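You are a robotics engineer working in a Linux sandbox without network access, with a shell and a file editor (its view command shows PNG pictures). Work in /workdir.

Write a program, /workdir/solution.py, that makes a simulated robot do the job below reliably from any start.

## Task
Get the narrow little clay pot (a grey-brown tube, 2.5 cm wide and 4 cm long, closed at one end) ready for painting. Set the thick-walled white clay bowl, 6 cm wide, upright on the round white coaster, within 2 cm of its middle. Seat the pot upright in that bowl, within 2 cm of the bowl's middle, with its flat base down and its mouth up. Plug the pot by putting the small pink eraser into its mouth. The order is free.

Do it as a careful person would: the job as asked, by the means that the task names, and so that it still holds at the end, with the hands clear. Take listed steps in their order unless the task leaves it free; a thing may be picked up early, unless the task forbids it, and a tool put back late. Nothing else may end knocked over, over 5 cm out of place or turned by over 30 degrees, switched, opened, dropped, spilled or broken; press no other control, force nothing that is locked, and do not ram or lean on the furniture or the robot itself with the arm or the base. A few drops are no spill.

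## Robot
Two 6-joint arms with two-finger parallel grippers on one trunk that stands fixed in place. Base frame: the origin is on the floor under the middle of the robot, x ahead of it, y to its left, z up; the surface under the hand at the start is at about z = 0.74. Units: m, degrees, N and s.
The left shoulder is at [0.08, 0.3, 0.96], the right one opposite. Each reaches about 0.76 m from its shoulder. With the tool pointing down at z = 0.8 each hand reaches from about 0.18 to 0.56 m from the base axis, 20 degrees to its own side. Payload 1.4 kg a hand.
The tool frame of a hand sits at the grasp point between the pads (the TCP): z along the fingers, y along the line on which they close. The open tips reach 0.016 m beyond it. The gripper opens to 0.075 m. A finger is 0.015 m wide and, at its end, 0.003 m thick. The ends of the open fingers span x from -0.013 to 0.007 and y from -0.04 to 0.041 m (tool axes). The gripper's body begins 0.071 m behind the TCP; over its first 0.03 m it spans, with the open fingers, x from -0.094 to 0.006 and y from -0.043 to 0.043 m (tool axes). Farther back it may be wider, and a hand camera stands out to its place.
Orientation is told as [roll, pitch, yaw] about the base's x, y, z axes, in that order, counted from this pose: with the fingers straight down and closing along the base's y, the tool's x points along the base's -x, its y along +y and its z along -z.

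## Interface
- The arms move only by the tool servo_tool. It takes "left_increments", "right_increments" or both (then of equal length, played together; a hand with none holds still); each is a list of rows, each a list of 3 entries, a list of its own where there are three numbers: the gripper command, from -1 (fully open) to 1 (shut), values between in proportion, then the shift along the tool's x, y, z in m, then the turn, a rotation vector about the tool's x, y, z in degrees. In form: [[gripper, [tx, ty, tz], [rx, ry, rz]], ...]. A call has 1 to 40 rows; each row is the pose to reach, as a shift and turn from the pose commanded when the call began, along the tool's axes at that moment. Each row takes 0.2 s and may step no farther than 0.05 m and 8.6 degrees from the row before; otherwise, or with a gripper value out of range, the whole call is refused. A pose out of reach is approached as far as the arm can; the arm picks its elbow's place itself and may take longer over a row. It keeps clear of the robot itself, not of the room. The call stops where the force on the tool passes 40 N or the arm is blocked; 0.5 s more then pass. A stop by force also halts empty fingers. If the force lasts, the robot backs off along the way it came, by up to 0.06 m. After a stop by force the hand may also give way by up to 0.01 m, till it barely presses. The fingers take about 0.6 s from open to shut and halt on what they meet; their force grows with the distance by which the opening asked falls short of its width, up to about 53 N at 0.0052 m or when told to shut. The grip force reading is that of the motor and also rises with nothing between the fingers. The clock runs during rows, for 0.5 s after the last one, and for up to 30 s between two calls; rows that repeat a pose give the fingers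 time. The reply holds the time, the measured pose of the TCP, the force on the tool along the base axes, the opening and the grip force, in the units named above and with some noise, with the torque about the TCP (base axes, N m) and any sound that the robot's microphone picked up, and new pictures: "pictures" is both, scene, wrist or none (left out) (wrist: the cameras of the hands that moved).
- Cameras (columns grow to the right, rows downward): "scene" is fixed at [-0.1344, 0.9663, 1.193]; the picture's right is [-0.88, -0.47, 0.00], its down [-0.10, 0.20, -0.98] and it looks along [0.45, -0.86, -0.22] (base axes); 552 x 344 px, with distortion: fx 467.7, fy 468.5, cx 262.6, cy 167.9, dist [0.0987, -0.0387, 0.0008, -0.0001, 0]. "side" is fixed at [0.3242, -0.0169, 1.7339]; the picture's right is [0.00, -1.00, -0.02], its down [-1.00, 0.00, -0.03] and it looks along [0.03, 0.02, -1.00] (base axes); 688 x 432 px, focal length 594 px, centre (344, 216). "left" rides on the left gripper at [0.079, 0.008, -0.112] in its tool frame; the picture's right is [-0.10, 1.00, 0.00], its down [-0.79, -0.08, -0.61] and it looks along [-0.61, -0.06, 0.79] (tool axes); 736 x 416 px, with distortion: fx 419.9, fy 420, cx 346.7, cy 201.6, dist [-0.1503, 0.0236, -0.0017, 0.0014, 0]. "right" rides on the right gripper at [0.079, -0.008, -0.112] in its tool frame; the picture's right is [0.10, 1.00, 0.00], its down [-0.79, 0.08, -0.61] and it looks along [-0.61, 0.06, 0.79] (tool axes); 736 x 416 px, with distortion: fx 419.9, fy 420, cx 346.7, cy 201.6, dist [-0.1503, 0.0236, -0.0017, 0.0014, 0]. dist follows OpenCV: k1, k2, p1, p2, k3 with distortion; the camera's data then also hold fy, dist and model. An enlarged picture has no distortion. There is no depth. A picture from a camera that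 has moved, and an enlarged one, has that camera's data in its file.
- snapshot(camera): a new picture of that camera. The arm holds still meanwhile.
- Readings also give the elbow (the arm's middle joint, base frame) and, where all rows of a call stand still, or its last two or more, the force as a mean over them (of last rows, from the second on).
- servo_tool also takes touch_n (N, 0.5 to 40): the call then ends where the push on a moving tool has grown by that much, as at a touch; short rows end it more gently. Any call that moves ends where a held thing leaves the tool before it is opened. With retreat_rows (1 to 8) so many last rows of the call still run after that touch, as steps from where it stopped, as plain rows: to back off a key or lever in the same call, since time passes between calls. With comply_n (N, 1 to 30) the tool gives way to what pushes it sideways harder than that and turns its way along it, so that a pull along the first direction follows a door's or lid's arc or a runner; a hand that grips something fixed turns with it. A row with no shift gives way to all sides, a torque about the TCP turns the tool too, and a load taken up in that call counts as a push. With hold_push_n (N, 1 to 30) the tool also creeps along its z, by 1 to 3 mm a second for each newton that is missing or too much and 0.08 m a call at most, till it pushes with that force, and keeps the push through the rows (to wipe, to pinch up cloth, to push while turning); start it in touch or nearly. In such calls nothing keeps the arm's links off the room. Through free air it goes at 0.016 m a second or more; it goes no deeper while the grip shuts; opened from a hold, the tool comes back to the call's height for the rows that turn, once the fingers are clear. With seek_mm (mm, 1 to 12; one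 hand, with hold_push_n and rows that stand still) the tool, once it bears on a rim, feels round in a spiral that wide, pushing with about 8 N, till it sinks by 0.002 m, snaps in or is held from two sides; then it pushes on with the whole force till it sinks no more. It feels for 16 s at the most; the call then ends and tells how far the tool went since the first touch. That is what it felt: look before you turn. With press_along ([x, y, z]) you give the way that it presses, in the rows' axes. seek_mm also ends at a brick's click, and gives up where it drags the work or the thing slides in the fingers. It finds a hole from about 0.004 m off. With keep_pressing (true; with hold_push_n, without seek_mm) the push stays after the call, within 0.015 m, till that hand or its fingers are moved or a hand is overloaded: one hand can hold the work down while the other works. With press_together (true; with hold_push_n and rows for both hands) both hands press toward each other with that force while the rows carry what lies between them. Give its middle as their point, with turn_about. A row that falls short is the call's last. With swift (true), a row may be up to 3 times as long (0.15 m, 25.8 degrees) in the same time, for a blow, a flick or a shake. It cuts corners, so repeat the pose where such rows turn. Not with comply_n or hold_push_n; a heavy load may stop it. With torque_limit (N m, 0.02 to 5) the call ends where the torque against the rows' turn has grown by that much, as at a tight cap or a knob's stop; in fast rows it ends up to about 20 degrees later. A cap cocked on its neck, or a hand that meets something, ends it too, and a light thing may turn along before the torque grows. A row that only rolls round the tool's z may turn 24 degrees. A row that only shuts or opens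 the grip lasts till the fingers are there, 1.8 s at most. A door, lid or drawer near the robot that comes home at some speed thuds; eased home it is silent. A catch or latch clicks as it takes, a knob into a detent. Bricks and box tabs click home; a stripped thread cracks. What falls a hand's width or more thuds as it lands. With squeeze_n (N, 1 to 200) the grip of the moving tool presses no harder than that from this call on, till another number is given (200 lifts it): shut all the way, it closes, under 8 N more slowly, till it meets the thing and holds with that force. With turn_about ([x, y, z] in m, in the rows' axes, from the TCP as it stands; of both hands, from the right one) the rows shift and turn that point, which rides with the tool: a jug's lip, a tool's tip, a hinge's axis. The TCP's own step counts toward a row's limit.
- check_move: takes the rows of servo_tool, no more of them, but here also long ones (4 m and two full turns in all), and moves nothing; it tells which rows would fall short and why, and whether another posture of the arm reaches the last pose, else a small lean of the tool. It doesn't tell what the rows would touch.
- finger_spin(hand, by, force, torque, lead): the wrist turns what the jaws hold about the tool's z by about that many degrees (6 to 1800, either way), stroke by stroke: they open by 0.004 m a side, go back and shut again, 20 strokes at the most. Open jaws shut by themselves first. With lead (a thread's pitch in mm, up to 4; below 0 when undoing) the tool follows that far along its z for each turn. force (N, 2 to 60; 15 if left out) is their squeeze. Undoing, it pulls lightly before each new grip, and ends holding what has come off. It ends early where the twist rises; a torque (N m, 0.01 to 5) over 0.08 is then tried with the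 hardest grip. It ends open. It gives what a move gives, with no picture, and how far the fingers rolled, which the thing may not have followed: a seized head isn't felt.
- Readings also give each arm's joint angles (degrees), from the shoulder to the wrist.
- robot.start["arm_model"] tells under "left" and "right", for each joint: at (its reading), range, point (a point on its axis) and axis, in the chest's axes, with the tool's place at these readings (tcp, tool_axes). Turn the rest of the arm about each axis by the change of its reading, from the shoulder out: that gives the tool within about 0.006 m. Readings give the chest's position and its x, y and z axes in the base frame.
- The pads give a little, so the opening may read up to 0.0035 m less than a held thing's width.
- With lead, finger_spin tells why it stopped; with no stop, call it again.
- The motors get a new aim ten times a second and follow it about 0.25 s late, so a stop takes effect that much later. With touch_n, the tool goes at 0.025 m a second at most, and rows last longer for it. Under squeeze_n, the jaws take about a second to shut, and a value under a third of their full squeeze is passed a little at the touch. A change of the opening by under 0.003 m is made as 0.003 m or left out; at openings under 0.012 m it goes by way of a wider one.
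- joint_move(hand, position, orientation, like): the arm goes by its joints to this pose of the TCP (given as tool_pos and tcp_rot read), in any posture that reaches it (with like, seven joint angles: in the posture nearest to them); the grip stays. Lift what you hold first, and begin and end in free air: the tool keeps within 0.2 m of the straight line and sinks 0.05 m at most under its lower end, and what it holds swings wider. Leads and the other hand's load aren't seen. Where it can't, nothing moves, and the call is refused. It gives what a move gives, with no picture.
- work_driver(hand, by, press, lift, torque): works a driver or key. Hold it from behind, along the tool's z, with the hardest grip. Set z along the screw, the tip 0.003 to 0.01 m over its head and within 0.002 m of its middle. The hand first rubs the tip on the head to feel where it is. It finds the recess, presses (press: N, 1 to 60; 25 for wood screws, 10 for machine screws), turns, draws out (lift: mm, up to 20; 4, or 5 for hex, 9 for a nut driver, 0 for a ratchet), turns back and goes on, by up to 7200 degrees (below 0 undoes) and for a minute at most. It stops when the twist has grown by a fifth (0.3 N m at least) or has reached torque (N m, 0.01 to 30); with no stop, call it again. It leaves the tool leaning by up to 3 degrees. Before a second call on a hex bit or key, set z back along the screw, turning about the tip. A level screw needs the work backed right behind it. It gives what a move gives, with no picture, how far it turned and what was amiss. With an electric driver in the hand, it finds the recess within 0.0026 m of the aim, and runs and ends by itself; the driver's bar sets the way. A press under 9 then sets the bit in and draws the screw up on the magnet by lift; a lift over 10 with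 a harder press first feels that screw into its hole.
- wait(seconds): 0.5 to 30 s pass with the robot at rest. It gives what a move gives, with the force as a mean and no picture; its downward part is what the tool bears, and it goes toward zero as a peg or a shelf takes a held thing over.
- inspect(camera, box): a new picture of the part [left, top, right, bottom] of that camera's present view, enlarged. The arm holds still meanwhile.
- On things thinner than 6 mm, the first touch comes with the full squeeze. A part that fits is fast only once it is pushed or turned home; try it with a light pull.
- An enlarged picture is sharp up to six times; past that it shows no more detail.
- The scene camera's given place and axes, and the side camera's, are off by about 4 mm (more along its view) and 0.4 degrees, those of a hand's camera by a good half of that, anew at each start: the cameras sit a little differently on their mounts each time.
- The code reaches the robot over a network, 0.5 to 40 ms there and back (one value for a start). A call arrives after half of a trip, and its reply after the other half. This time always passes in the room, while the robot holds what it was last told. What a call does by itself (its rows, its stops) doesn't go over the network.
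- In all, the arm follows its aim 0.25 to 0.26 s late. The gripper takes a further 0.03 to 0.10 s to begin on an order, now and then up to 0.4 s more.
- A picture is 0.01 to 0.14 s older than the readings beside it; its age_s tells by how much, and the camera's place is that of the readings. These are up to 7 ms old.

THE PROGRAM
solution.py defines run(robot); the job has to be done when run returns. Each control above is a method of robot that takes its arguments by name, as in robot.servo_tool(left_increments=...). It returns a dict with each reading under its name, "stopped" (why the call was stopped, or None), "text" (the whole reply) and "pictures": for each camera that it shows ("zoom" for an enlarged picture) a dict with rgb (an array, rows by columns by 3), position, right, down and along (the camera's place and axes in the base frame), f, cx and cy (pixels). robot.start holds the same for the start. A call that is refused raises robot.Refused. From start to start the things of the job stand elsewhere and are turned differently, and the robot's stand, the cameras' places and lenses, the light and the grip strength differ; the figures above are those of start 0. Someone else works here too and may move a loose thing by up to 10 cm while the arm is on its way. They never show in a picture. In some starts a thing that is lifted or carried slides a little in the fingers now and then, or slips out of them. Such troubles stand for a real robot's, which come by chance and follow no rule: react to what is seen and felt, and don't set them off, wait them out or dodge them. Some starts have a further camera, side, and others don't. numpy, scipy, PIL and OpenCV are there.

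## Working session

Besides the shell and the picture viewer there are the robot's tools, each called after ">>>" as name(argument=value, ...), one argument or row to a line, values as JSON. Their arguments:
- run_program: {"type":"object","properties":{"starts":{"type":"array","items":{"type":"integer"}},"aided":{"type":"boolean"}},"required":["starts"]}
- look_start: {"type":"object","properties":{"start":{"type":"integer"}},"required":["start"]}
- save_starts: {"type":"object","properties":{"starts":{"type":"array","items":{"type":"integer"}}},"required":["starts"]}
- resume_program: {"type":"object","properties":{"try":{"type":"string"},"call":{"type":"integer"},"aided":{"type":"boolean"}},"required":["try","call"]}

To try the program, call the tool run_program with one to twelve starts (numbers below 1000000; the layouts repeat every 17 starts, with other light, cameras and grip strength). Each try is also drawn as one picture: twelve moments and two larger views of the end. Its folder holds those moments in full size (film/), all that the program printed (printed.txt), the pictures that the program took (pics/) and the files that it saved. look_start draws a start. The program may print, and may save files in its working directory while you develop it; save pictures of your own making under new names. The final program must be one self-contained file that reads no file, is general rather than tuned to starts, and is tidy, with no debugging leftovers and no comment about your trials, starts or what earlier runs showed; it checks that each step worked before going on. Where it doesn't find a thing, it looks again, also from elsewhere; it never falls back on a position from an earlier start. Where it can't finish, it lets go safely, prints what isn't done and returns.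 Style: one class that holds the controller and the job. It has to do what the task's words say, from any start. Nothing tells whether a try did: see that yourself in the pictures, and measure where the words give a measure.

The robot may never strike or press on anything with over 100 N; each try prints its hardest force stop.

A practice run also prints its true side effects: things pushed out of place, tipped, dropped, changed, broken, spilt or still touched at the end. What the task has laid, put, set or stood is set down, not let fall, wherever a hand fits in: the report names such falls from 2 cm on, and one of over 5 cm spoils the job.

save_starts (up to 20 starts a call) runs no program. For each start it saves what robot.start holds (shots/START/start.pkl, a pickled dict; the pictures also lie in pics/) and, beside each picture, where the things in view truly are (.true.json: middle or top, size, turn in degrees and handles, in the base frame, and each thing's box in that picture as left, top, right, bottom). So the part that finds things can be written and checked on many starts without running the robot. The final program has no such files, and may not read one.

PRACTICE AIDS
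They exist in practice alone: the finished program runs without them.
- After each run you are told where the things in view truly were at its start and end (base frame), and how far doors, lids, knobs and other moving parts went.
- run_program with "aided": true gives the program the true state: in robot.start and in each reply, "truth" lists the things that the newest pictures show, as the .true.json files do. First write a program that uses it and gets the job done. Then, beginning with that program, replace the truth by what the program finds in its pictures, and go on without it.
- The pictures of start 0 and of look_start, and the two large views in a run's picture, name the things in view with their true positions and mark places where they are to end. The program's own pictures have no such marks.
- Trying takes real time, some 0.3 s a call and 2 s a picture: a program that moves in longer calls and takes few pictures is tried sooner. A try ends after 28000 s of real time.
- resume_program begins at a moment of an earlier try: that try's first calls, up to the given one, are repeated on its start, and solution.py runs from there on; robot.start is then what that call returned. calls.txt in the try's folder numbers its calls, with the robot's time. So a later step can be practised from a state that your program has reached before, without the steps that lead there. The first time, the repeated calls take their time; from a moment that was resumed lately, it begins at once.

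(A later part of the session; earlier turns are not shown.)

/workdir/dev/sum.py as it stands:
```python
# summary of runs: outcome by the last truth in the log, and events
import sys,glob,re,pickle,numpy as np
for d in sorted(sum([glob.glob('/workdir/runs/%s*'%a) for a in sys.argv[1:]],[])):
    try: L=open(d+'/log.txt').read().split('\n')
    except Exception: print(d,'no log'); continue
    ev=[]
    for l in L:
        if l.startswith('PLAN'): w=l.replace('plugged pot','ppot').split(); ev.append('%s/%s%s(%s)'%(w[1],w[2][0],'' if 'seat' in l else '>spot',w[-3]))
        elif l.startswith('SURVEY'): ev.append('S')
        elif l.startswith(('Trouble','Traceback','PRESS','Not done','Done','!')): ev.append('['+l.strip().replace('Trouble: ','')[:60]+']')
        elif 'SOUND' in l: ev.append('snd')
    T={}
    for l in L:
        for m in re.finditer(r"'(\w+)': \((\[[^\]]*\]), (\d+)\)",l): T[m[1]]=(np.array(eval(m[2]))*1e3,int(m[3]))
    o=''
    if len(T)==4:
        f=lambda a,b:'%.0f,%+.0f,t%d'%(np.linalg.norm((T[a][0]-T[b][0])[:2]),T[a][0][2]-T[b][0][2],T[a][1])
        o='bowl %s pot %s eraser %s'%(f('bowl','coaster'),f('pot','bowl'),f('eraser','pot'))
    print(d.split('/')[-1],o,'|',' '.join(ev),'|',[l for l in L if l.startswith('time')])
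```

```bash
cd /workdir && cat src/a_base.py
```

```text
"""Set the clay bowl on the coaster, seat the clay pot in it and plug the pot with the eraser.

The hand cameras are located against the texture of the table, which also tells how far the
arms' readings are off. Stereo gives a relief of the table, and the four things, all bodies of
revolution, are measured by fitting their outlines to the pictures. Each carry is planned for
reach and clearance, watched by both hands and checked before the next one.
"""
from types import SimpleNamespace as Record

import cv2
import numpy as np
from scipy import ndimage
from scipy.interpolate import interp1d
from scipy.linalg import block_diag
from scipy.spatial import ConvexHull, KDTree
from scipy.spatial.transform import Rotation

HANDS = ("left", "right")
TABLE = 0.74
AREA = np.array([[0.28, -0.48], [0.84, 0.52]])  # corners of the mapped part of the table
CELL = 0.002
TALL = 0.19  # the height assumed for what cannot be seen
UP = np.array([0.0, 0.0, 1.0])
DOWN = np.diag([-1.0, 1.0, -1.0])  # tool axes with the fingers straight down
FULL_OPENING = 0.075
STEP, DARK_INSIDE, DARK_LINE = range(3)  # kinds of edge
POTS = ("pot", "plugged pot")
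LONG = POTS + ("eraser",)  # the things that can lie on their side

# Bodies of revolution, in mm as (radius, height above the base).
#   parts: convex pieces of the outside. A third is the plug, whose height varies: it only hides.
#   rings: further edges as (radius, height, outward normal, kind).
#   hollow: the inside, from its floor up.
#   roughness: how far the real thing departs from this.
POT_PARTS = [[(11.2, 0.0), (11.8, 0.9), (12.1, 35.0)],
             [(12.7, 35.0), (12.8, 36.5), (12.6, 38.6), (10.5, 40.0)]]
POT_RINGS = [(11.6, 34.4, (1, 0), DARK_LINE), (11.3, 0.1, (0, -1), STEP)]
SHAPES = {
    "coaster": Record(
        parts=[[(37.4, 0.0), (37.8, 2.0), (38.3, 5.2), (37.4, 7.0)]],
        rings=[(34.1, 6.9, (0, 1), DARK_LINE)],
        hollow=[(33.5, 6.5)], roughness=0.4),
    "bowl": Record(
        parts=[[(23.0, 0.0), (27.3, 3.7), (29.1, 9.2), (28.5, 14.0), (25.6, 17.7), (21.7, 19.8)]],
        rings=[(18.0, 17.6, (0, 1), DARK_INSIDE)],
        hollow=[(15.0, 10.7), (18.0, 17.6)], roughness=1.0),
    "pot": Record(
        parts=POT_PARTS, rings=POT_RINGS + [(9.0, 39.2, (0, 1), DARK_INSIDE)],
        hollow=[(8.8, 4.0), (9.0, 39.2)], roughness=0.3),
    "plugged pot": Record(
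        parts=POT_PARTS + [[(8.5, 40.0), (8.0, 42.0), (6.4, 46.0), (3.5, 48.0)]],
        rings=POT_RINGS + [(8.6, 39.4, (1, 0.5), STEP)], hollow=[], roughness=0.3),
    "eraser": Record(
        parts=[[(7.2, 0.0), (8.3, 2.3), (8.5, 10.1), (8.0, 17.7), (6.4, 21.9), (3.5, 24.2)]],
        rings=[], hollow=[], roughness=0.3),
}

# One finger in the tool's axes, as (x, distance outward from its gripping face, z).
FINGER_PARTS = [
    [(0.007, 0, 0.015), (0.007, 0.002, 0.014), (-0.004, 0, 0.0165), (-0.004, 0.002, 0.016),
     (-0.022, 0, -0.004), (-0.020, 0.005, -0.005), (0.007, 0, -0.018), (0.007, 0.008, -0.018)],
    [(-0.022, 0, -0.004), (-0.020, 0.005, -0.005), (0.007, 0, -0.018), (0.007, 0.008, -0.018),
     (0.008, 0.024, -0.052), (0.008, 0.024, -0.070), (0.008, 0, -0.070), (-0.050, 0, -0.044),
     (-0.050, 0.012, -0.050)],
    [(-0.050, 0, -0.044), (-0.050, 0.012, -0.050), (-0.094, 0, -0.062), (-0.094, 0.024, -0.064),
     (-0.094, 0.024, -0.072), (0.008, 0.024, -0.070), (0.008, 0, -0.070)]]
# Edges of a finger that its own camera sees against the table, in the same terms.
FINGER_EDGES = [[(0.0070, 0.0087, -0.0180), (0.0070, 0.0030, 0.0090)],
                [(0.0050, 0.0, 0.0155), (-0.0033, 0.0, 0.0159)],
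                [(-0.0076, 0.0, 0.0131), (-0.0216, 0.0, -0.0038)]]
# The rest of the hand as boxes (low corner, high corner): rail, motor, wrist, camera.
HAND_BOXES = [((-0.094, -0.045, -0.100), (0.008, 0.045, -0.064)),
              ((-0.080, -0.035, -0.135), (-0.010, 0.035, -0.100)),
              ((-0.092, -0.052, -0.240), (0.012, 0.052, -0.135)),
              ((0.069, -0.024, -0.140), (0.103, 0.024, -0.104))]
CAMERA = np.array([0.079, 0.0, -0.112])
SIGHT = np.array([-0.44, 0.0, 0.898])  # the line of sight that passes clear of the finger tips
PAD_MIDDLE = -0.001

SUPPORTS = {"eraser": "pot", "bowl": "coaster", "plugged pot": "bowl"}
ENTRY = {None: 0.0, "coaster": 0.001, "bowl": 0.009, "pot": 0.009}  # how far a thing sinks into its support
AIM = {None: 0.01, "coaster": 0.003, "bowl": 0.0015, "pot": 0.0008}  # how well it is centred over it
LEAST_ENTRY = 0.0055  # of the eraser into the pot, before it is let go
FLUSH = 0.051  # the top of the eraser over the pot's base, once it is well in
PINK = 0.15
# The share of a thing's edges that a fit has to find: from afar or in the fingers, and from close by.
FOUND = {"coaster": 0.35, "bowl": 0.35, "pot": 0.4, "plugged pot": 0.4, "eraser": 0.5}
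CONFIRMED = {"coaster": 0.35, "bowl": 0.45, "pot": 0.49, "plugged pot": 0.49, "eraser": 0.58}
# Where the pads take a thing: (height on its axis, depth along the fingers). The first is for seating it.
POT_GRASPS = [(0.029, 0.009), (0.029, 0.013), (0.020, 0.009), (0.020, 0.013), (0.011, 0.009)]
GRASPS = {"bowl": [(0.0145, 0.009)], "pot": POT_GRASPS, "plugged pot": POT_GRASPS,
          "eraser": [(0.019, 0.009), (0.017, 0.012), (0.011, 0.012)]}
LEANS = np.radians(np.arange(-135, 136, 5))
SPINS = np.radians(np.arange(0, 360, 10))
HOVER = 0.045
SQUEEZE = 20
WIDE_BERTH = 0.0145  # a clearance of the hand that leaves nothing to wish for
ARMS_APART = 0.12
LEAST_BEND = np.radians(24)  # of the elbow; a straighter arm reads its friction as a large force
PLAY = np.radians([0.08, 0.76, 0.38, 0.2, 0.15, 0.2])  # how far friction lets each joint trail its aim
SAG = np.radians([0.0, -0.14, -0.12, 0.0, 0.0, 0.0])  # from each joint to the middle of that play
JITTER = np.radians([0.06, 0.15, 0.2, 0.15, 0.3, 0.15])  # scatter of a joint that is moved
STILL = np.radians(0.05)  # a joint's move that is too small to try
CARE = np.array([1, 1, 0.5, 0.035, 0.035, 0.02])  # weights of the tool's shift and turn in fine moves
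JOINT_CHOICES = np.array(list(np.ndindex(*[2] * 6)))

# Poses of the left hand, and mirrored of the right one, for a survey: x, y, z, yaw, pitch.
TOUR = [(0.43, 0.29, 0.99, 0, 7), (0.34, 0.30, 0.98, 0, 0), (0.34, 0.225, 0.98, -8, 0),
        (0.35, 0.15, 0.98, -20, 0), (0.43, 0.14, 0.99, -20, 7), (0.43, 0.215, 0.99, -10, 7),
        (0.515, 0.135, 1.0, -15, 24), (0.52, 0.205, 1.0, -8, 21), (0.52, 0.275, 1.0, 0, 20)]
TOUR_SHIFTS = [(0.0, 0.0, 0.0), (0.01, 0.07, 0.0), (-0.04, -0.015, 0.02)]  # for looking from elsewhere
SURVEY_PASSES = [(0.002, 0.06), (0.002, 0.016), (0.001, 0.004)]
CLOSE_PASSES = [(0.002, 0.024), (0.0012, 0.008), (0.0007, 0.003)]
MOST_STEPS = 26
MOST_TROUBLES = 10


# ---------------------------------------------------------------- geometry

def unit(v):
    return v / np.maximum(np.linalg.norm(v, axis=-1, keepdims=True), 1e-12)


def skew(v):
    """Matrices of the cross product with v."""
    upper = np.zeros(np.shape(v) + (3,))
    upper[..., 0, 1], upper[..., 0, 2], upper[..., 1, 2] = -v[..., 2], v[..., 1], -v[..., 0]
    return upper - np.swapaxes(upper, -1, -2)


def turn(axis, angle):
    """Rotation matrices about unit axes, in radians."""
    cross = skew(np.asarray(axis, float))
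    angle = np.asarray(angle, float)[..., None, None]
    return np.eye(3) + np.sin(angle) * cross + (1 - np.cos(angle)) * (cross @ cross)


def turn_by(vector):
    return turn(unit(vector), np.linalg.norm(vector, axis=-1))


def rotation_vector(matrix):
    return Rotation.from_matrix(matrix).as_rotvec()


def apply(matrices, vectors):
    return np.einsum("...ij,...j->...i", matrices, vectors)


def angle_about(axis, start, end):
    return np.arctan2(np.cross(start, end) @ axis,
                      (start * end).sum(-1) - (start @ axis) * (end @ axis))


def frame(axis):
    """Axes whose z is the given one; for a level axis their x points up."""
    first = UP if abs(axis[2]) < 0.7 else np.array([1.0, 0.0, 0.0])
    x = unit(first - axis * (first @ axis))
    return np.array([x, np.cross(axis, x), axis]).T


def turn_onto(start, end):
    """The least rotation that takes one direction to another."""
    return turn(unit(np.cross(start, end)), np.arccos(np.clip(start @ end, -1, 1)))


def degrees_between(a, b):
    return np.degrees(np.arccos(np.clip((a * b).sum(-1), -1, 1)))


def tool_axes(yaw, pitch):
    """Tool axes for fingers that lean forward by pitch toward the bearing yaw, in degrees."""
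    return turn(UP, np.radians(yaw)) @ turn([0, 1, 0], -np.radians(pitch)) @ DOWN


def read_tool(reading, hand):
    angles = Rotation.from_euler("xyz", reading[hand + "_tcp_rot"], degrees=True)
    return np.array(reading[hand + "_tool_pos"]), angles.as_matrix() @ DOWN


def finger_points(points, side, opening):
    return (np.asarray(points) + [0, opening / 2, 0]) * [1, side, 1]


def box_corners(low, high):
    return np.array(np.meshgrid(*zip(low, high))).reshape(3, -1).T


def hand_parts(opening):
    """Convex pieces of the hand, each as its corners in the tool's axes."""
    fingers = [finger_points(part, side, opening) for side in (-1, 1) for part in FINGER_PARTS]
    return fingers + [box_corners(*box) for box in HAND_BOXES]


def hand_points(opening):
    """Points all over the hand, and how much farther than the finger tips each is to keep off."""
    points = []
    for corners in hand_parts(opening):
        share = np.linspace(0, 1, 21)[:, None, None, None]
        lines = (share * corners[:, None] + (1 - share) * corners).reshape(-1, 3)
        spacing = 0.005 if corners[:, 2].max() > 0 else 0.018
        points += [corners, lines[np.unique(np.round(lines / spacing), axis=0, return_index=True)[1]]]
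    points = np.vstack(points)
    return points, np.clip(0.08 * (np.linalg.norm(points * [1, 0, 1], axis=1) - 0.025), 0, 0.009)


def blocked(parts, eyes, points, margin):
    """Which lines from eyes to points pass within a margin of one of the convex parts."""
    hit = False
    for planes in parts:
        start = points @ planes[:, :3].T + planes[:, 3] - margin
        rate = (eyes - points) @ planes[:, :3].T
        crossing = -start / np.where(rate == 0, 1e-12, rate)
        hit = hit | (np.where(rate < 0, crossing, 0).max(-1) < np.where(rate < 0, 1, crossing).min(-1))
    return hit


def faces(corners):
    return ConvexHull(corners).equations


# ---------------------------------------------------------------- arms

def make_arm(start, hand):
    """The six real joints of an arm, as they stand at the start."""
    model = start["arm_model"][hand]
    chest, chest_axes = np.array(start["chest position"]), np.array(start["chest axes"])
    real = np.ptp(model["range"], axis=1) > 0
    arm = Record(real=real, at=np.radians(model["at"])[real], limits=np.radians(model["range"])[real],
                 points=np.array(model["point"])[real] @ chest_axes + chest,
                 axes=unit(np.array(model["axis"])[real] @ chest_axes),
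                 p=np.array(model["tcp"]) @ chest_axes + chest,
                 R=Rotation.from_matrix((model["tool_axes"] @ chest_axes).T).as_matrix())
    arm.aim, arm.doubt, arm.bias = inverse(arm, *read_tool(start, hand))[0], np.full(6, 0.2), SAG
    return arm


def forward(arm, q):
    """Tool place, tool axes, joint points and joint axes for joint angles q."""
    R, shift = np.broadcast_to(np.eye(3), q.shape[:-1] + (3, 3)), np.zeros(3)
    points, axes = [], []
    for i in range(6):
        points.append(R @ arm.points[i] + shift)
        axes.append(R @ arm.axes[i])
        R = R @ turn(arm.axes[i], q[..., i] - arm.at[i])
        shift = points[-1] - R @ arm.points[i]
    return R @ arm.p + shift, R @ arm.R, np.stack(points, -2), np.stack(axes, -2)


def inverse(arm, p, R, least_bend=0.0):
    """Joint angles (elbow up) for tool poses, and the degrees left to the nearest limit."""
    base, shoulder, elbow, pitch_joint, swing_joint, roll_joint = arm.points
    yaw_axis, pitch_axis, _, _, swing_axis, roll_axis = arm.axes
    wrist = roll_joint + roll_axis * ((swing_joint - roll_joint) @ roll_axis)
    R = R @ arm.R.T
    aim = p + R @ (wrist - arm.p) - base
    yaw = angle_about(yaw_axis, wrist - base, aim)
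    R, aim = turn(yaw_axis, -yaw) @ R, apply(turn(yaw_axis, -yaw), aim) + base
    pitch = angle_about(pitch_axis, np.cross(pitch_axis, roll_axis),
                        np.cross(pitch_axis, R @ roll_axis))
    R = turn(pitch_axis, -pitch) @ R
    swing = angle_about(swing_axis, roll_axis, R @ roll_axis)
    roll = angle_about(roll_axis, swing_axis, turn(swing_axis, -swing) @ R @ swing_axis)
    span = aim + turn(pitch_axis, pitch) @ (pitch_joint - wrist) - shoulder
    upper, lower = elbow - shoulder, pitch_joint - elbow
    a, b = np.linalg.norm(upper), np.linalg.norm(lower)
    cosine = ((span * span).sum(-1) - a * a - b * b) / (2 * a * b)
    bend = np.arccos(np.clip(cosine, -1, 1))
    fold = np.maximum(bend, least_bend) - angle_about(pitch_axis, upper, lower)
    lift = angle_about(pitch_axis, upper + turn(pitch_axis, fold) @ lower, span)
    q = arm.at + np.stack([yaw, lift, fold, pitch - lift - fold, swing, roll], -1)
    q = (q + np.pi) % (2 * np.pi) - np.pi
    room = np.minimum(q - arm.limits[:, 0], arm.limits[:, 1] - q).min(-1)
    return q, np.degrees(np.minimum(room, 0.7 * (bend - LEAST_BEND)))


def jacobian(arm, q):
    """The tool's shift and turn (rows) for a turn of each joint (columns)."""
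    p, _, points, axes = forward(arm, q)
    return np.swapaxes(np.concatenate([np.cross(axes, p[..., None, :] - points), axes], -1), -1, -2)


def error_modes(arm, q):
    """Likely ways in which the true tool pose (shift, turn) departs from its reading at q.

    Each column is one standard deviation of a joint's offset, its sag or play under the
    hand's weight, or the seat of the tool or of the arm's base."""
    p, R, points, axes = forward(arm, q)
    joints = jacobian(arm, q)
    weight = p + R @ [-0.04, 0.0, -0.11]
    lever = np.cross(axes, weight[..., None, :] - points)[..., None, :, 2]
    tool, base = np.zeros(joints.shape), np.zeros(joints.shape) + np.eye(6)
    tool[..., :3, :3] = tool[..., 3:, 3:] = R
    base[..., :3, 3:] = -skew(p - arm.points[0])
    return np.concatenate([
        joints * np.radians([0.3, 0.4, 0.5, 2.5, 2.5, 2.5]),
        joints * lever * np.radians([0.0, 1.5, 2.0, 7.0, 7.0, 0.0]),
        joints * np.tanh(lever / 0.01) * np.radians([0.0, 0.0, 0.0, 0.3, 0.3, 0.0]),
        tool * [0.002, 0.002, 0.002, 0.006, 0.006, 0.006],
        base * [0.002, 0.002, 0.003, 0.002, 0.002, 0.002]], -1)


def local_error(q, others):
    """Covariance of the part of the error that is shared by similar postures only."""
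    near = np.exp(-((q[..., None, :] - others) ** 2).sum(-1) / (2 * 0.5 ** 2))
    return near[..., None] * np.repeat([0.0007, 0.004], 3) ** 2


# ---------------------------------------------------------------- pictures

def make_view(picture, opening=None):
    """A picture without distortion, as logarithms of its colours, with its camera."""
    rgb, f = picture["rgb"], picture["f"]
    centre = np.array([picture["cx"], picture["cy"]]) - 0.5
    valid = np.ones(rgb.shape[:2], np.uint8)
    if np.any(picture.get("dist", 0)):
        rim = np.array(rgb.shape[1::-1]) // 14
        old = np.array([[f, 0, centre[0]], [0, picture.get("fy", f), centre[1]], [0, 0, 1]])
        centre = centre + rim
        new = np.array([[f, 0, centre[0]], [0, f, centre[1]], [0, 0, 1]])
        maps = cv2.initUndistortRectifyMap(old, np.array(picture["dist"], float), None, new,
                                           tuple(rgb.shape[1::-1] + 2 * rim), cv2.CV_32FC1)
        rgb = cv2.remap(rgb, *maps, cv2.INTER_CUBIC, borderMode=cv2.BORDER_REPLICATE)
        valid = cv2.remap(valid, *maps, cv2.INTER_NEAREST)
    axes = np.array([picture["right"], picture["down"], picture["along"]]).T
    return Record(rgb=rgb, valid=valid, free=valid, f=f, centre=centre, opening=opening,
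                  p=np.array(picture["position"], float),
                  R=Rotation.from_matrix(axes).as_matrix())


def log_colours(rgb):
    return cv2.LUT(rgb, np.log(np.arange(256, dtype=np.float32) + 12))


def project(view, points):
    """Pixels and depths of points."""
    local = (points - view.p) @ view.R
    depth = np.maximum(local[..., 2], 1e-3)
    return view.f * local[..., :2] / depth[..., None] + view.centre, depth


def plane_to_picture(view, origin, first, second):
    """Homography from the grid origin + column * first + row * second to the picture."""
    lens = np.array([[view.f, 0, view.centre[0]], [0, view.f, view.centre[1]], [0, 0, 1]])
    return lens @ view.R.T @ np.array([first, second, origin - view.p]).T


def warp(image, homography, size, smooth=True):
    kind = cv2.INTER_LINEAR if smooth else cv2.INTER_NEAREST
    return cv2.warpPerspective(image, homography, tuple(size), flags=kind | cv2.WARP_INVERSE_MAP)


def sample(image, pixels, smooth=True):
    flat = pixels.reshape(len(pixels), -1, 2).astype(np.float32)
    values = cv2.remap(image, flat, None, cv2.INTER_LINEAR if smooth else cv2.INTER_NEAREST)
    return values.reshape(pixels.shape[:-1] + image.shape[2:])


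def mask_parts(view, parts, margin):
    """The picture's valid pixels, less those within a margin (m) of the given convex parts."""
    free = view.valid.copy()
    for corners in parts:
        pixels, depth = project(view, corners)
        if depth.min() > 0.004:
            hull = cv2.convexHull(np.int32(np.round(np.clip(pixels, -2e4, 2e4))))
            cv2.fillConvexPoly(free, hull, 0)
            cv2.polylines(free, [hull], True, 0, int(2 * margin * view.f / depth.max()) + 1)
    return free


# ---------------------------------------------------------------- locating the cameras

def table_footprint(view, x, y):
    """The length of table that one pixel covers at the places (x, y)."""
    dx, dy, dz = x - view.p[0], y - view.p[1], TABLE - view.p[2]
    depth = dx * view.R[0, 2] + dy * view.R[1, 2] + dz * view.R[2, 2]
    return np.where(depth > 0, depth * np.sqrt(dx * dx + dy * dy + dz * dz) / (-dz * view.f), 1.0)


def table_cover(view, spacing, pitch, low=AREA[0], high=AREA[1]):
    """On a grid of this spacing, where the view shows the table sharply enough for that pitch."""
    x, y = (np.arange(a, b, spacing) for a, b in zip(low, high))
    grid = plane_to_picture(view, np.r_[low, TABLE], [0, spacing, 0], [spacing, 0, 0])
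    seen = warp(view.free, grid, (len(y), len(x)), smooth=False) > 0
    return seen & (table_footprint(view, x[:, None], y) < 2.5 * pitch)


def flatten(view, pitch, low, high):
    """The fine texture of the table, as this view shows it, seen from straight above."""
    seen = table_cover(view, pitch, pitch, low, high).astype(np.float32)
    fine = plane_to_picture(view, np.r_[low - pitch / 4, TABLE], [0, pitch / 2, 0], [pitch / 2, 0, 0])
    grey = warp(log_colours(cv2.cvtColor(view.rgb, cv2.COLOR_RGB2GRAY)), fine,
                2 * np.array(seen.shape[::-1]))
    grey = cv2.resize(grey, seen.shape[::-1], interpolation=cv2.INTER_AREA)
    seen = cv2.erode(seen, np.ones((3, 3)))

    def blur(image, sigma):
        total = cv2.GaussianBlur(seen, (0, 0), sigma)
        return cv2.GaussianBlur(image * seen, (0, 0), sigma) / (total + 1e-6)

    texture = blur(grey, 0.8) - blur(grey, 3.5)
    texture *= seen / np.sqrt(blur(texture * texture, 5) + 0.008 ** 2)
    return Record(texture=texture, seen=seen, pitch=pitch, low=low, view=view)


def peak_offset(w):
    """Where the top of a 3 x 3 window lies, between its pixels; None on a mere ridge."""
    mixed = (w[0, 0] + w[2, 2] - w[0, 2] - w[2, 0]) / 4
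    down, across = w[0, 1] + w[2, 1] - 2 * w[1, 1], w[1, 0] + w[1, 2] - 2 * w[1, 1]
    if (down + across) / 2 + np.hypot((down - across) / 2, mixed) > -0.02:
        return None
    slope_down, slope_across = (w[2, 1] - w[0, 1]) / 2, (w[1, 2] - w[1, 0]) / 2
    step = [mixed * slope_across - across * slope_down, mixed * slope_down - down * slope_across]
    return np.clip(np.array(step) / (down * across - mixed * mixed), -1, 1)


def match_table(a, b, reach):
    """Rays of two flattened views that meet on the table, or None if too few do."""
    half = 12
    both = cv2.erode(a.seen * b.seen, np.ones((2 * half + 1,) * 2), borderValue=0)
    if both.sum() < 600:
        return None
    corners = cv2.cornerMinEigenVal(a.texture, 2 * half - 3) * both
    tile = max(8, int(np.sqrt(both.sum() / 200)))
    padded, pairs = np.pad(b.texture, reach), []
    for top, left in np.unique(np.argwhere(corners[::2, ::2] > 1e-3) * 2 // tile, axis=0) * tile:
        window = corners[top:top + tile, left:left + tile]
        row, col = np.add(np.unravel_index(window.argmax(), window.shape), (top, left))
        patch = a.texture[row - half:row + half + 1, col - half:col + half + 1]
        around = padded[row - half:row + half + 1 + 2 * reach, col - half:col + half + 1 + 2 * reach]
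        score = cv2.matchTemplate(around, patch, cv2.TM_CCOEFF_NORMED)
        i, j = np.unravel_index(score.argmax(), score.shape)
        if score[i, j] > 0.5 and 0 < min(i, j) and max(i, j) < 2 * reach:
            offset = peak_offset(score[i - 1:i + 2, j - 1:j + 2])
            if offset is not None:
                pairs.append([(row, col), offset + (row + i - reach, col + j - reach)])
    if len(pairs) < 12:
        return None
    pairs = np.array(pairs)
    _, agree = cv2.findHomography(pairs[:, 0], pairs[:, 1], cv2.RANSAC, 1.2)
    if agree is None or agree.sum() < 12:
        return None
    places = np.insert(a.low + a.pitch * pairs[agree[:, 0] > 0], 2, TABLE, axis=2)
    return Record(rays=[(places[:, k] - flat.view.p) @ flat.view.R for k, flat in enumerate((a, b))],
                  pitch=a.pitch)


def table_hits(view, rays):
    """Where rays meet the table, and how that changes with the camera's shift and turn."""
    rays = rays @ view.R.T
    rays = rays * (TABLE - view.p[2]) / rays[:, 2:]
    along = np.tile(np.eye(3)[:2], (len(rays), 1, 1))
    along[:, :, 2] = -rays[:, :2] / rays[:, 2:]
    return view.p[:2] + rays[:, :2], np.concatenate([along, -along @ skew(rays)], 2)


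def match_equations(a, b, match, slack):
    """Weighted linear equations in the twelve pose changes of two matched views."""
    (hits_a, change_a), (hits_b, change_b) = table_hits(a, match.rays[0]), table_hits(b, match.rays[1])
    gap, change = hits_a - hits_b, np.concatenate([change_a, -change_b], 2)
    change[:, :, [2, 8]] -= gap[:, :, None] / (a.p[2] + b.p[2] - 2 * TABLE)  # no gain by shrinking
    misfit = np.linalg.norm(gap, axis=1) / (0.5 * match.pitch * slack)
    weight = 1 / (1.5 * match.pitch * np.sqrt(1 + misfit ** 2))
    return (change * weight[:, None, None]).reshape(-1, 12), (gap * weight[:, None]).ravel()


def match_misfit(a, b, match):
    gap = table_hits(a, match.rays[0])[0] - table_hits(b, match.rays[1])[0]
    return np.median(np.linalg.norm(gap, axis=1))


def reading_error(view):
    """Shift and turn of the tool from its reading, and how the camera's pose changes them."""
    rotation = view.R @ view.read_R.T
    lever = rotation @ (view.tool[0] - view.read_p)
    change = np.eye(6)
    change[:3, 3:] = -skew(lever)
    return np.r_[view.p + lever - view.tool[0], rotation_vector(rotation)], change


def error_covariance(views):
    """Joint covariance of the reading errors at the views of one arm."""
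    modes, q = np.concatenate([v.modes for v in views]), np.array([v.q for v in views])
    local = np.einsum("ijk,kl->ikjl", local_error(q, q), np.eye(6)).reshape(len(modes), -1)
    noise = np.tile(np.repeat([0.0003, 0.0015], 3), len(views))
    return modes @ modes.T + local + np.diag(noise ** 2)


def adjust_views(views, first, matches, slacks):
    """Move the cameras from the first on, so that rays meet and the arms' errors stay plausible."""
    slots = np.arange(6 * len(views)).reshape(-1, 6)
    groups = [[i for i, v in enumerate(views) if v.hand == hand] for hand in HANDS]
    priors = [np.linalg.inv(error_covariance([views[i] for i in group])) for group in groups]
    for slack in slacks:
        normal, slope = np.zeros((slots.size, slots.size)), np.zeros(slots.size)
        for pair, match in matches.items():
            change, gap = match_equations(views[pair[0]], views[pair[1]], match, slack)
            k = slots[list(pair)].ravel()
            normal[np.ix_(k, k)] += change.T @ change
            slope[k] += change.T @ gap
        for group, prior in zip(groups, priors):
            errors, changes = zip(*(reading_error(views[i]) for i in group))
            change, k = block_diag(*changes), slots[group].ravel()
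            normal[np.ix_(k, k)] += change.T @ prior @ change
            slope[k] += change.T @ prior @ np.concatenate(errors)
        steps = -np.linalg.solve(normal[6 * first:, 6 * first:], slope[6 * first:])
        for view, step in zip(views[first:], steps.reshape(-1, 6)):
            view.p, view.R = view.p + step[:3], turn_by(step[3:]) @ view.R
```

```bash
cd /workdir && python dev/sum.py 023; grep -n -E "PLAN|Trouble|TROUBLE|slip|SINK|sink|HELD|held" runs/023_start18/log.txt | cut -c1-220 | head -120
```

```text
023_start17 bowl 1,+13,t0 pot 1,+21,t1 eraser 0,+12,t1 | S pot/l>spot(0.51) eraser/l(1.17) bowl/l(1.17) ppot/l(1.21) [Done.] | ['time 606 cpu 110']
023_start18 bowl 2,+13,t0 pot 1,+21,t2 eraser 0,+11,t2 | S pot/l>spot(0.49) eraser/l(1.18) bowl/l(1.21) [the bowl slipped from the fingers] S bowl/l(0.95) [the bowl slipped from the fingers] S bowl/l(1.16) [the bowl slipped from the fingers] S bowl/l(1.20) [the bowl slipped from the fingers] S bowl/l(1.22) [something was in the way of the bowl] [something was in the way of the bowl] S ppot/l(1.23) [Done.] | ['time 1203 cpu 352']
023_start19 bowl 1,+13,t0 pot 3,+20,t11 eraser 2,+13,t10 | S pot/l>spot(0.37) eraser/l(0.55) bowl/l(0.88) ppot/l(1.19) ppot/r(1.15) [Done.] | ['time 672 cpu 135']
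023_start20 bowl 2,+13,t0 pot 1,+21,t4 eraser 1,+12,t4 | S pot/r>spot(0.11) pot/l>spot(0.46) eraser/l(0.99) bowl/l(0.68) ppot/r(1.24) ppot/r(1.20) ppot/r(1.20) [Done.] | ['time 873 cpu 185']
023_start21 bowl 2,+13,t0 pot 0,+21,t3 eraser 1,+16,t4 | S pot/r>spot(0.78) eraser/r(1.07) bowl/r(1.22) ppot/r(1.25) ppot/r(1.21) [Done.] | ['time 728 cpu 144']
023_start22 bowl 1,+13,t1 pot 0,+21,t2 eraser 0,+11,t2 | S pot/l>spot(-0.03) eraser/l(0.94) bowl/l>spot(0.46) bowl/l(0.71) [something was in the way of the bowl] S ppot/r(1.19) [Done.] | ['time 764 cpu 158']
023_start23 bowl 0,+13,t0 pot 1,+21,t5 eraser 0,+12,t4 | S pot/l>spot(0.81) eraser/l(0.52) bowl/l(0.41) ppot/l(1.15) ppot/r(1.19) [Done.] | ['time 648 cpu 115']
023_start24 bowl 1,+13,t0 pot 0,+21,t2 eraser 1,+11,t3 | S eraser/r(1.10) bowl/r(1.21) ppot/r(1.18) [Done.] | ['time 465 cpu 90']
023_start25 bowl 1,+13,t0 pot 3,+21,t6 eraser 1,+12,t6 | S pot/l>spot(0.59) pot/l>spot(0.58) eraser/l(1.12) bowl/l(1.21) ppot/l(1.23) ppot/r(1.21) [Done.] | ['time 819 cpu 166']
6:PLAN pot left lean -50 z [0.13, -0.64, -0.76] -> (array([575., 219., 760.]), array([0., 0., 1.])) v 0.49 t 24
37:  sink 0.3 [0.6 0.3 2.5] [ 0.5 -0.3  0.9] [-0.2 -0.3  1.9] [ 0.7 -0.7  0.3]
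43:PLAN eraser left lean 20 z [0.33, 0.12, -0.94] -> seat v 1.18 t 110
75:  sink -0.5 [0.3 0.3 8.8] [ 1.1 -0.4  8.9] [0.7 0.5 5.7] [-0.3  0.2  2.5] [ 0.1  0.6 -0.5]
82:PLAN bowl left lean 10 z [0.18, -0.04, -0.98] -> seat v 1.21 t 170
103:  glide l to [495.6  92.6  53.9] by [  18.6 -152.5    3.1] miss [-3.6 32.6 -1.2] 5.9 F [-3.6  1.1 -0.8] w 40.1 stopped in row 8 (left hand): the held thing left the tool; the commanded pose is now the measured one FA
104:Trouble: the bowl slipped from the fingers
112:PLAN bowl left lean 15 z [0.21, -0.17, -0.96] -> seat v 0.95 t 228
133:  glide l to [495.6  96.7  58.3] by [ 25.9 -76.9   2.1] miss [-4.  18.6  0.6] 4.7 F [ 5.9 -2.6 -0.1] w 34.7 stopped in row 5 (left hand): the held thing left the tool; the commanded pose is now the measured one FALSE
134:Trouble: the bowl slipped from the fingers
142:PLAN bowl left lean 5 z [0.09, -0.05, -1.0] -> seat v 1.16 t 312
163:  glide l to [497.6  83.1  58.8] by [ 33.5 -85.3   2.2] miss [-14.1  44.    1.3] 39.1 F [-2.2  1.1 -0.3] w 32.9 stopped in row 8 (left hand): the held thing left the tool; the commanded pose is now the measured one F
164:Trouble: the bowl slipped from the fingers
172:PLAN bowl left lean 10 z [0.17, -0.06, -0.98] -> seat v 1.20 t 397
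187:  glide l to [459.7 132.7  49.4] by [ 0.  0. 20.] miss [ 1.2 -0.5  1.1] 0.3 F [-0.4  1.   0. ] w 36.4 stopped in row 4 (left hand): the held thing left the tool; the commanded pose is now the measured one FALSE
188:Trouble: the bowl slipped from the fingers
196:PLAN bowl left lean 15 z [0.25, -0.09, -0.96] -> seat v 1.22 t 475
229:  sink 5.8 [0.7 0.4 6. ] [0.6 0.7 5.9] [0.7 0.1 5.8]
230:Trouble: something was in the way of the bowl
247:  sink 4.5 [-1.1 -0.1  4.8] [-1.  -0.3  4.7] [ 0.4 -0.5  4.5]
248:Trouble: something was in the way of the bowl
265:  sink 3.8 [-0.8 -0.1  4.2] [-0.3  0.   4.1] [-0.6 -0.9  4. ] [-0.2 -0.4  3.8]
277:PLAN plugged pot left lean 20 z [0.32, -0.05, -0.95] -> seat v 1.23 t 637
313:  sink 0.1 [ 0.1 -0.5 11.1] [-0.2  0.8  8.8] [-1.7  0.9  3.9] [0.7 0.2 1.5] [ 1.2 -0.1  1.6] [1.2 0.2 0.1]
```

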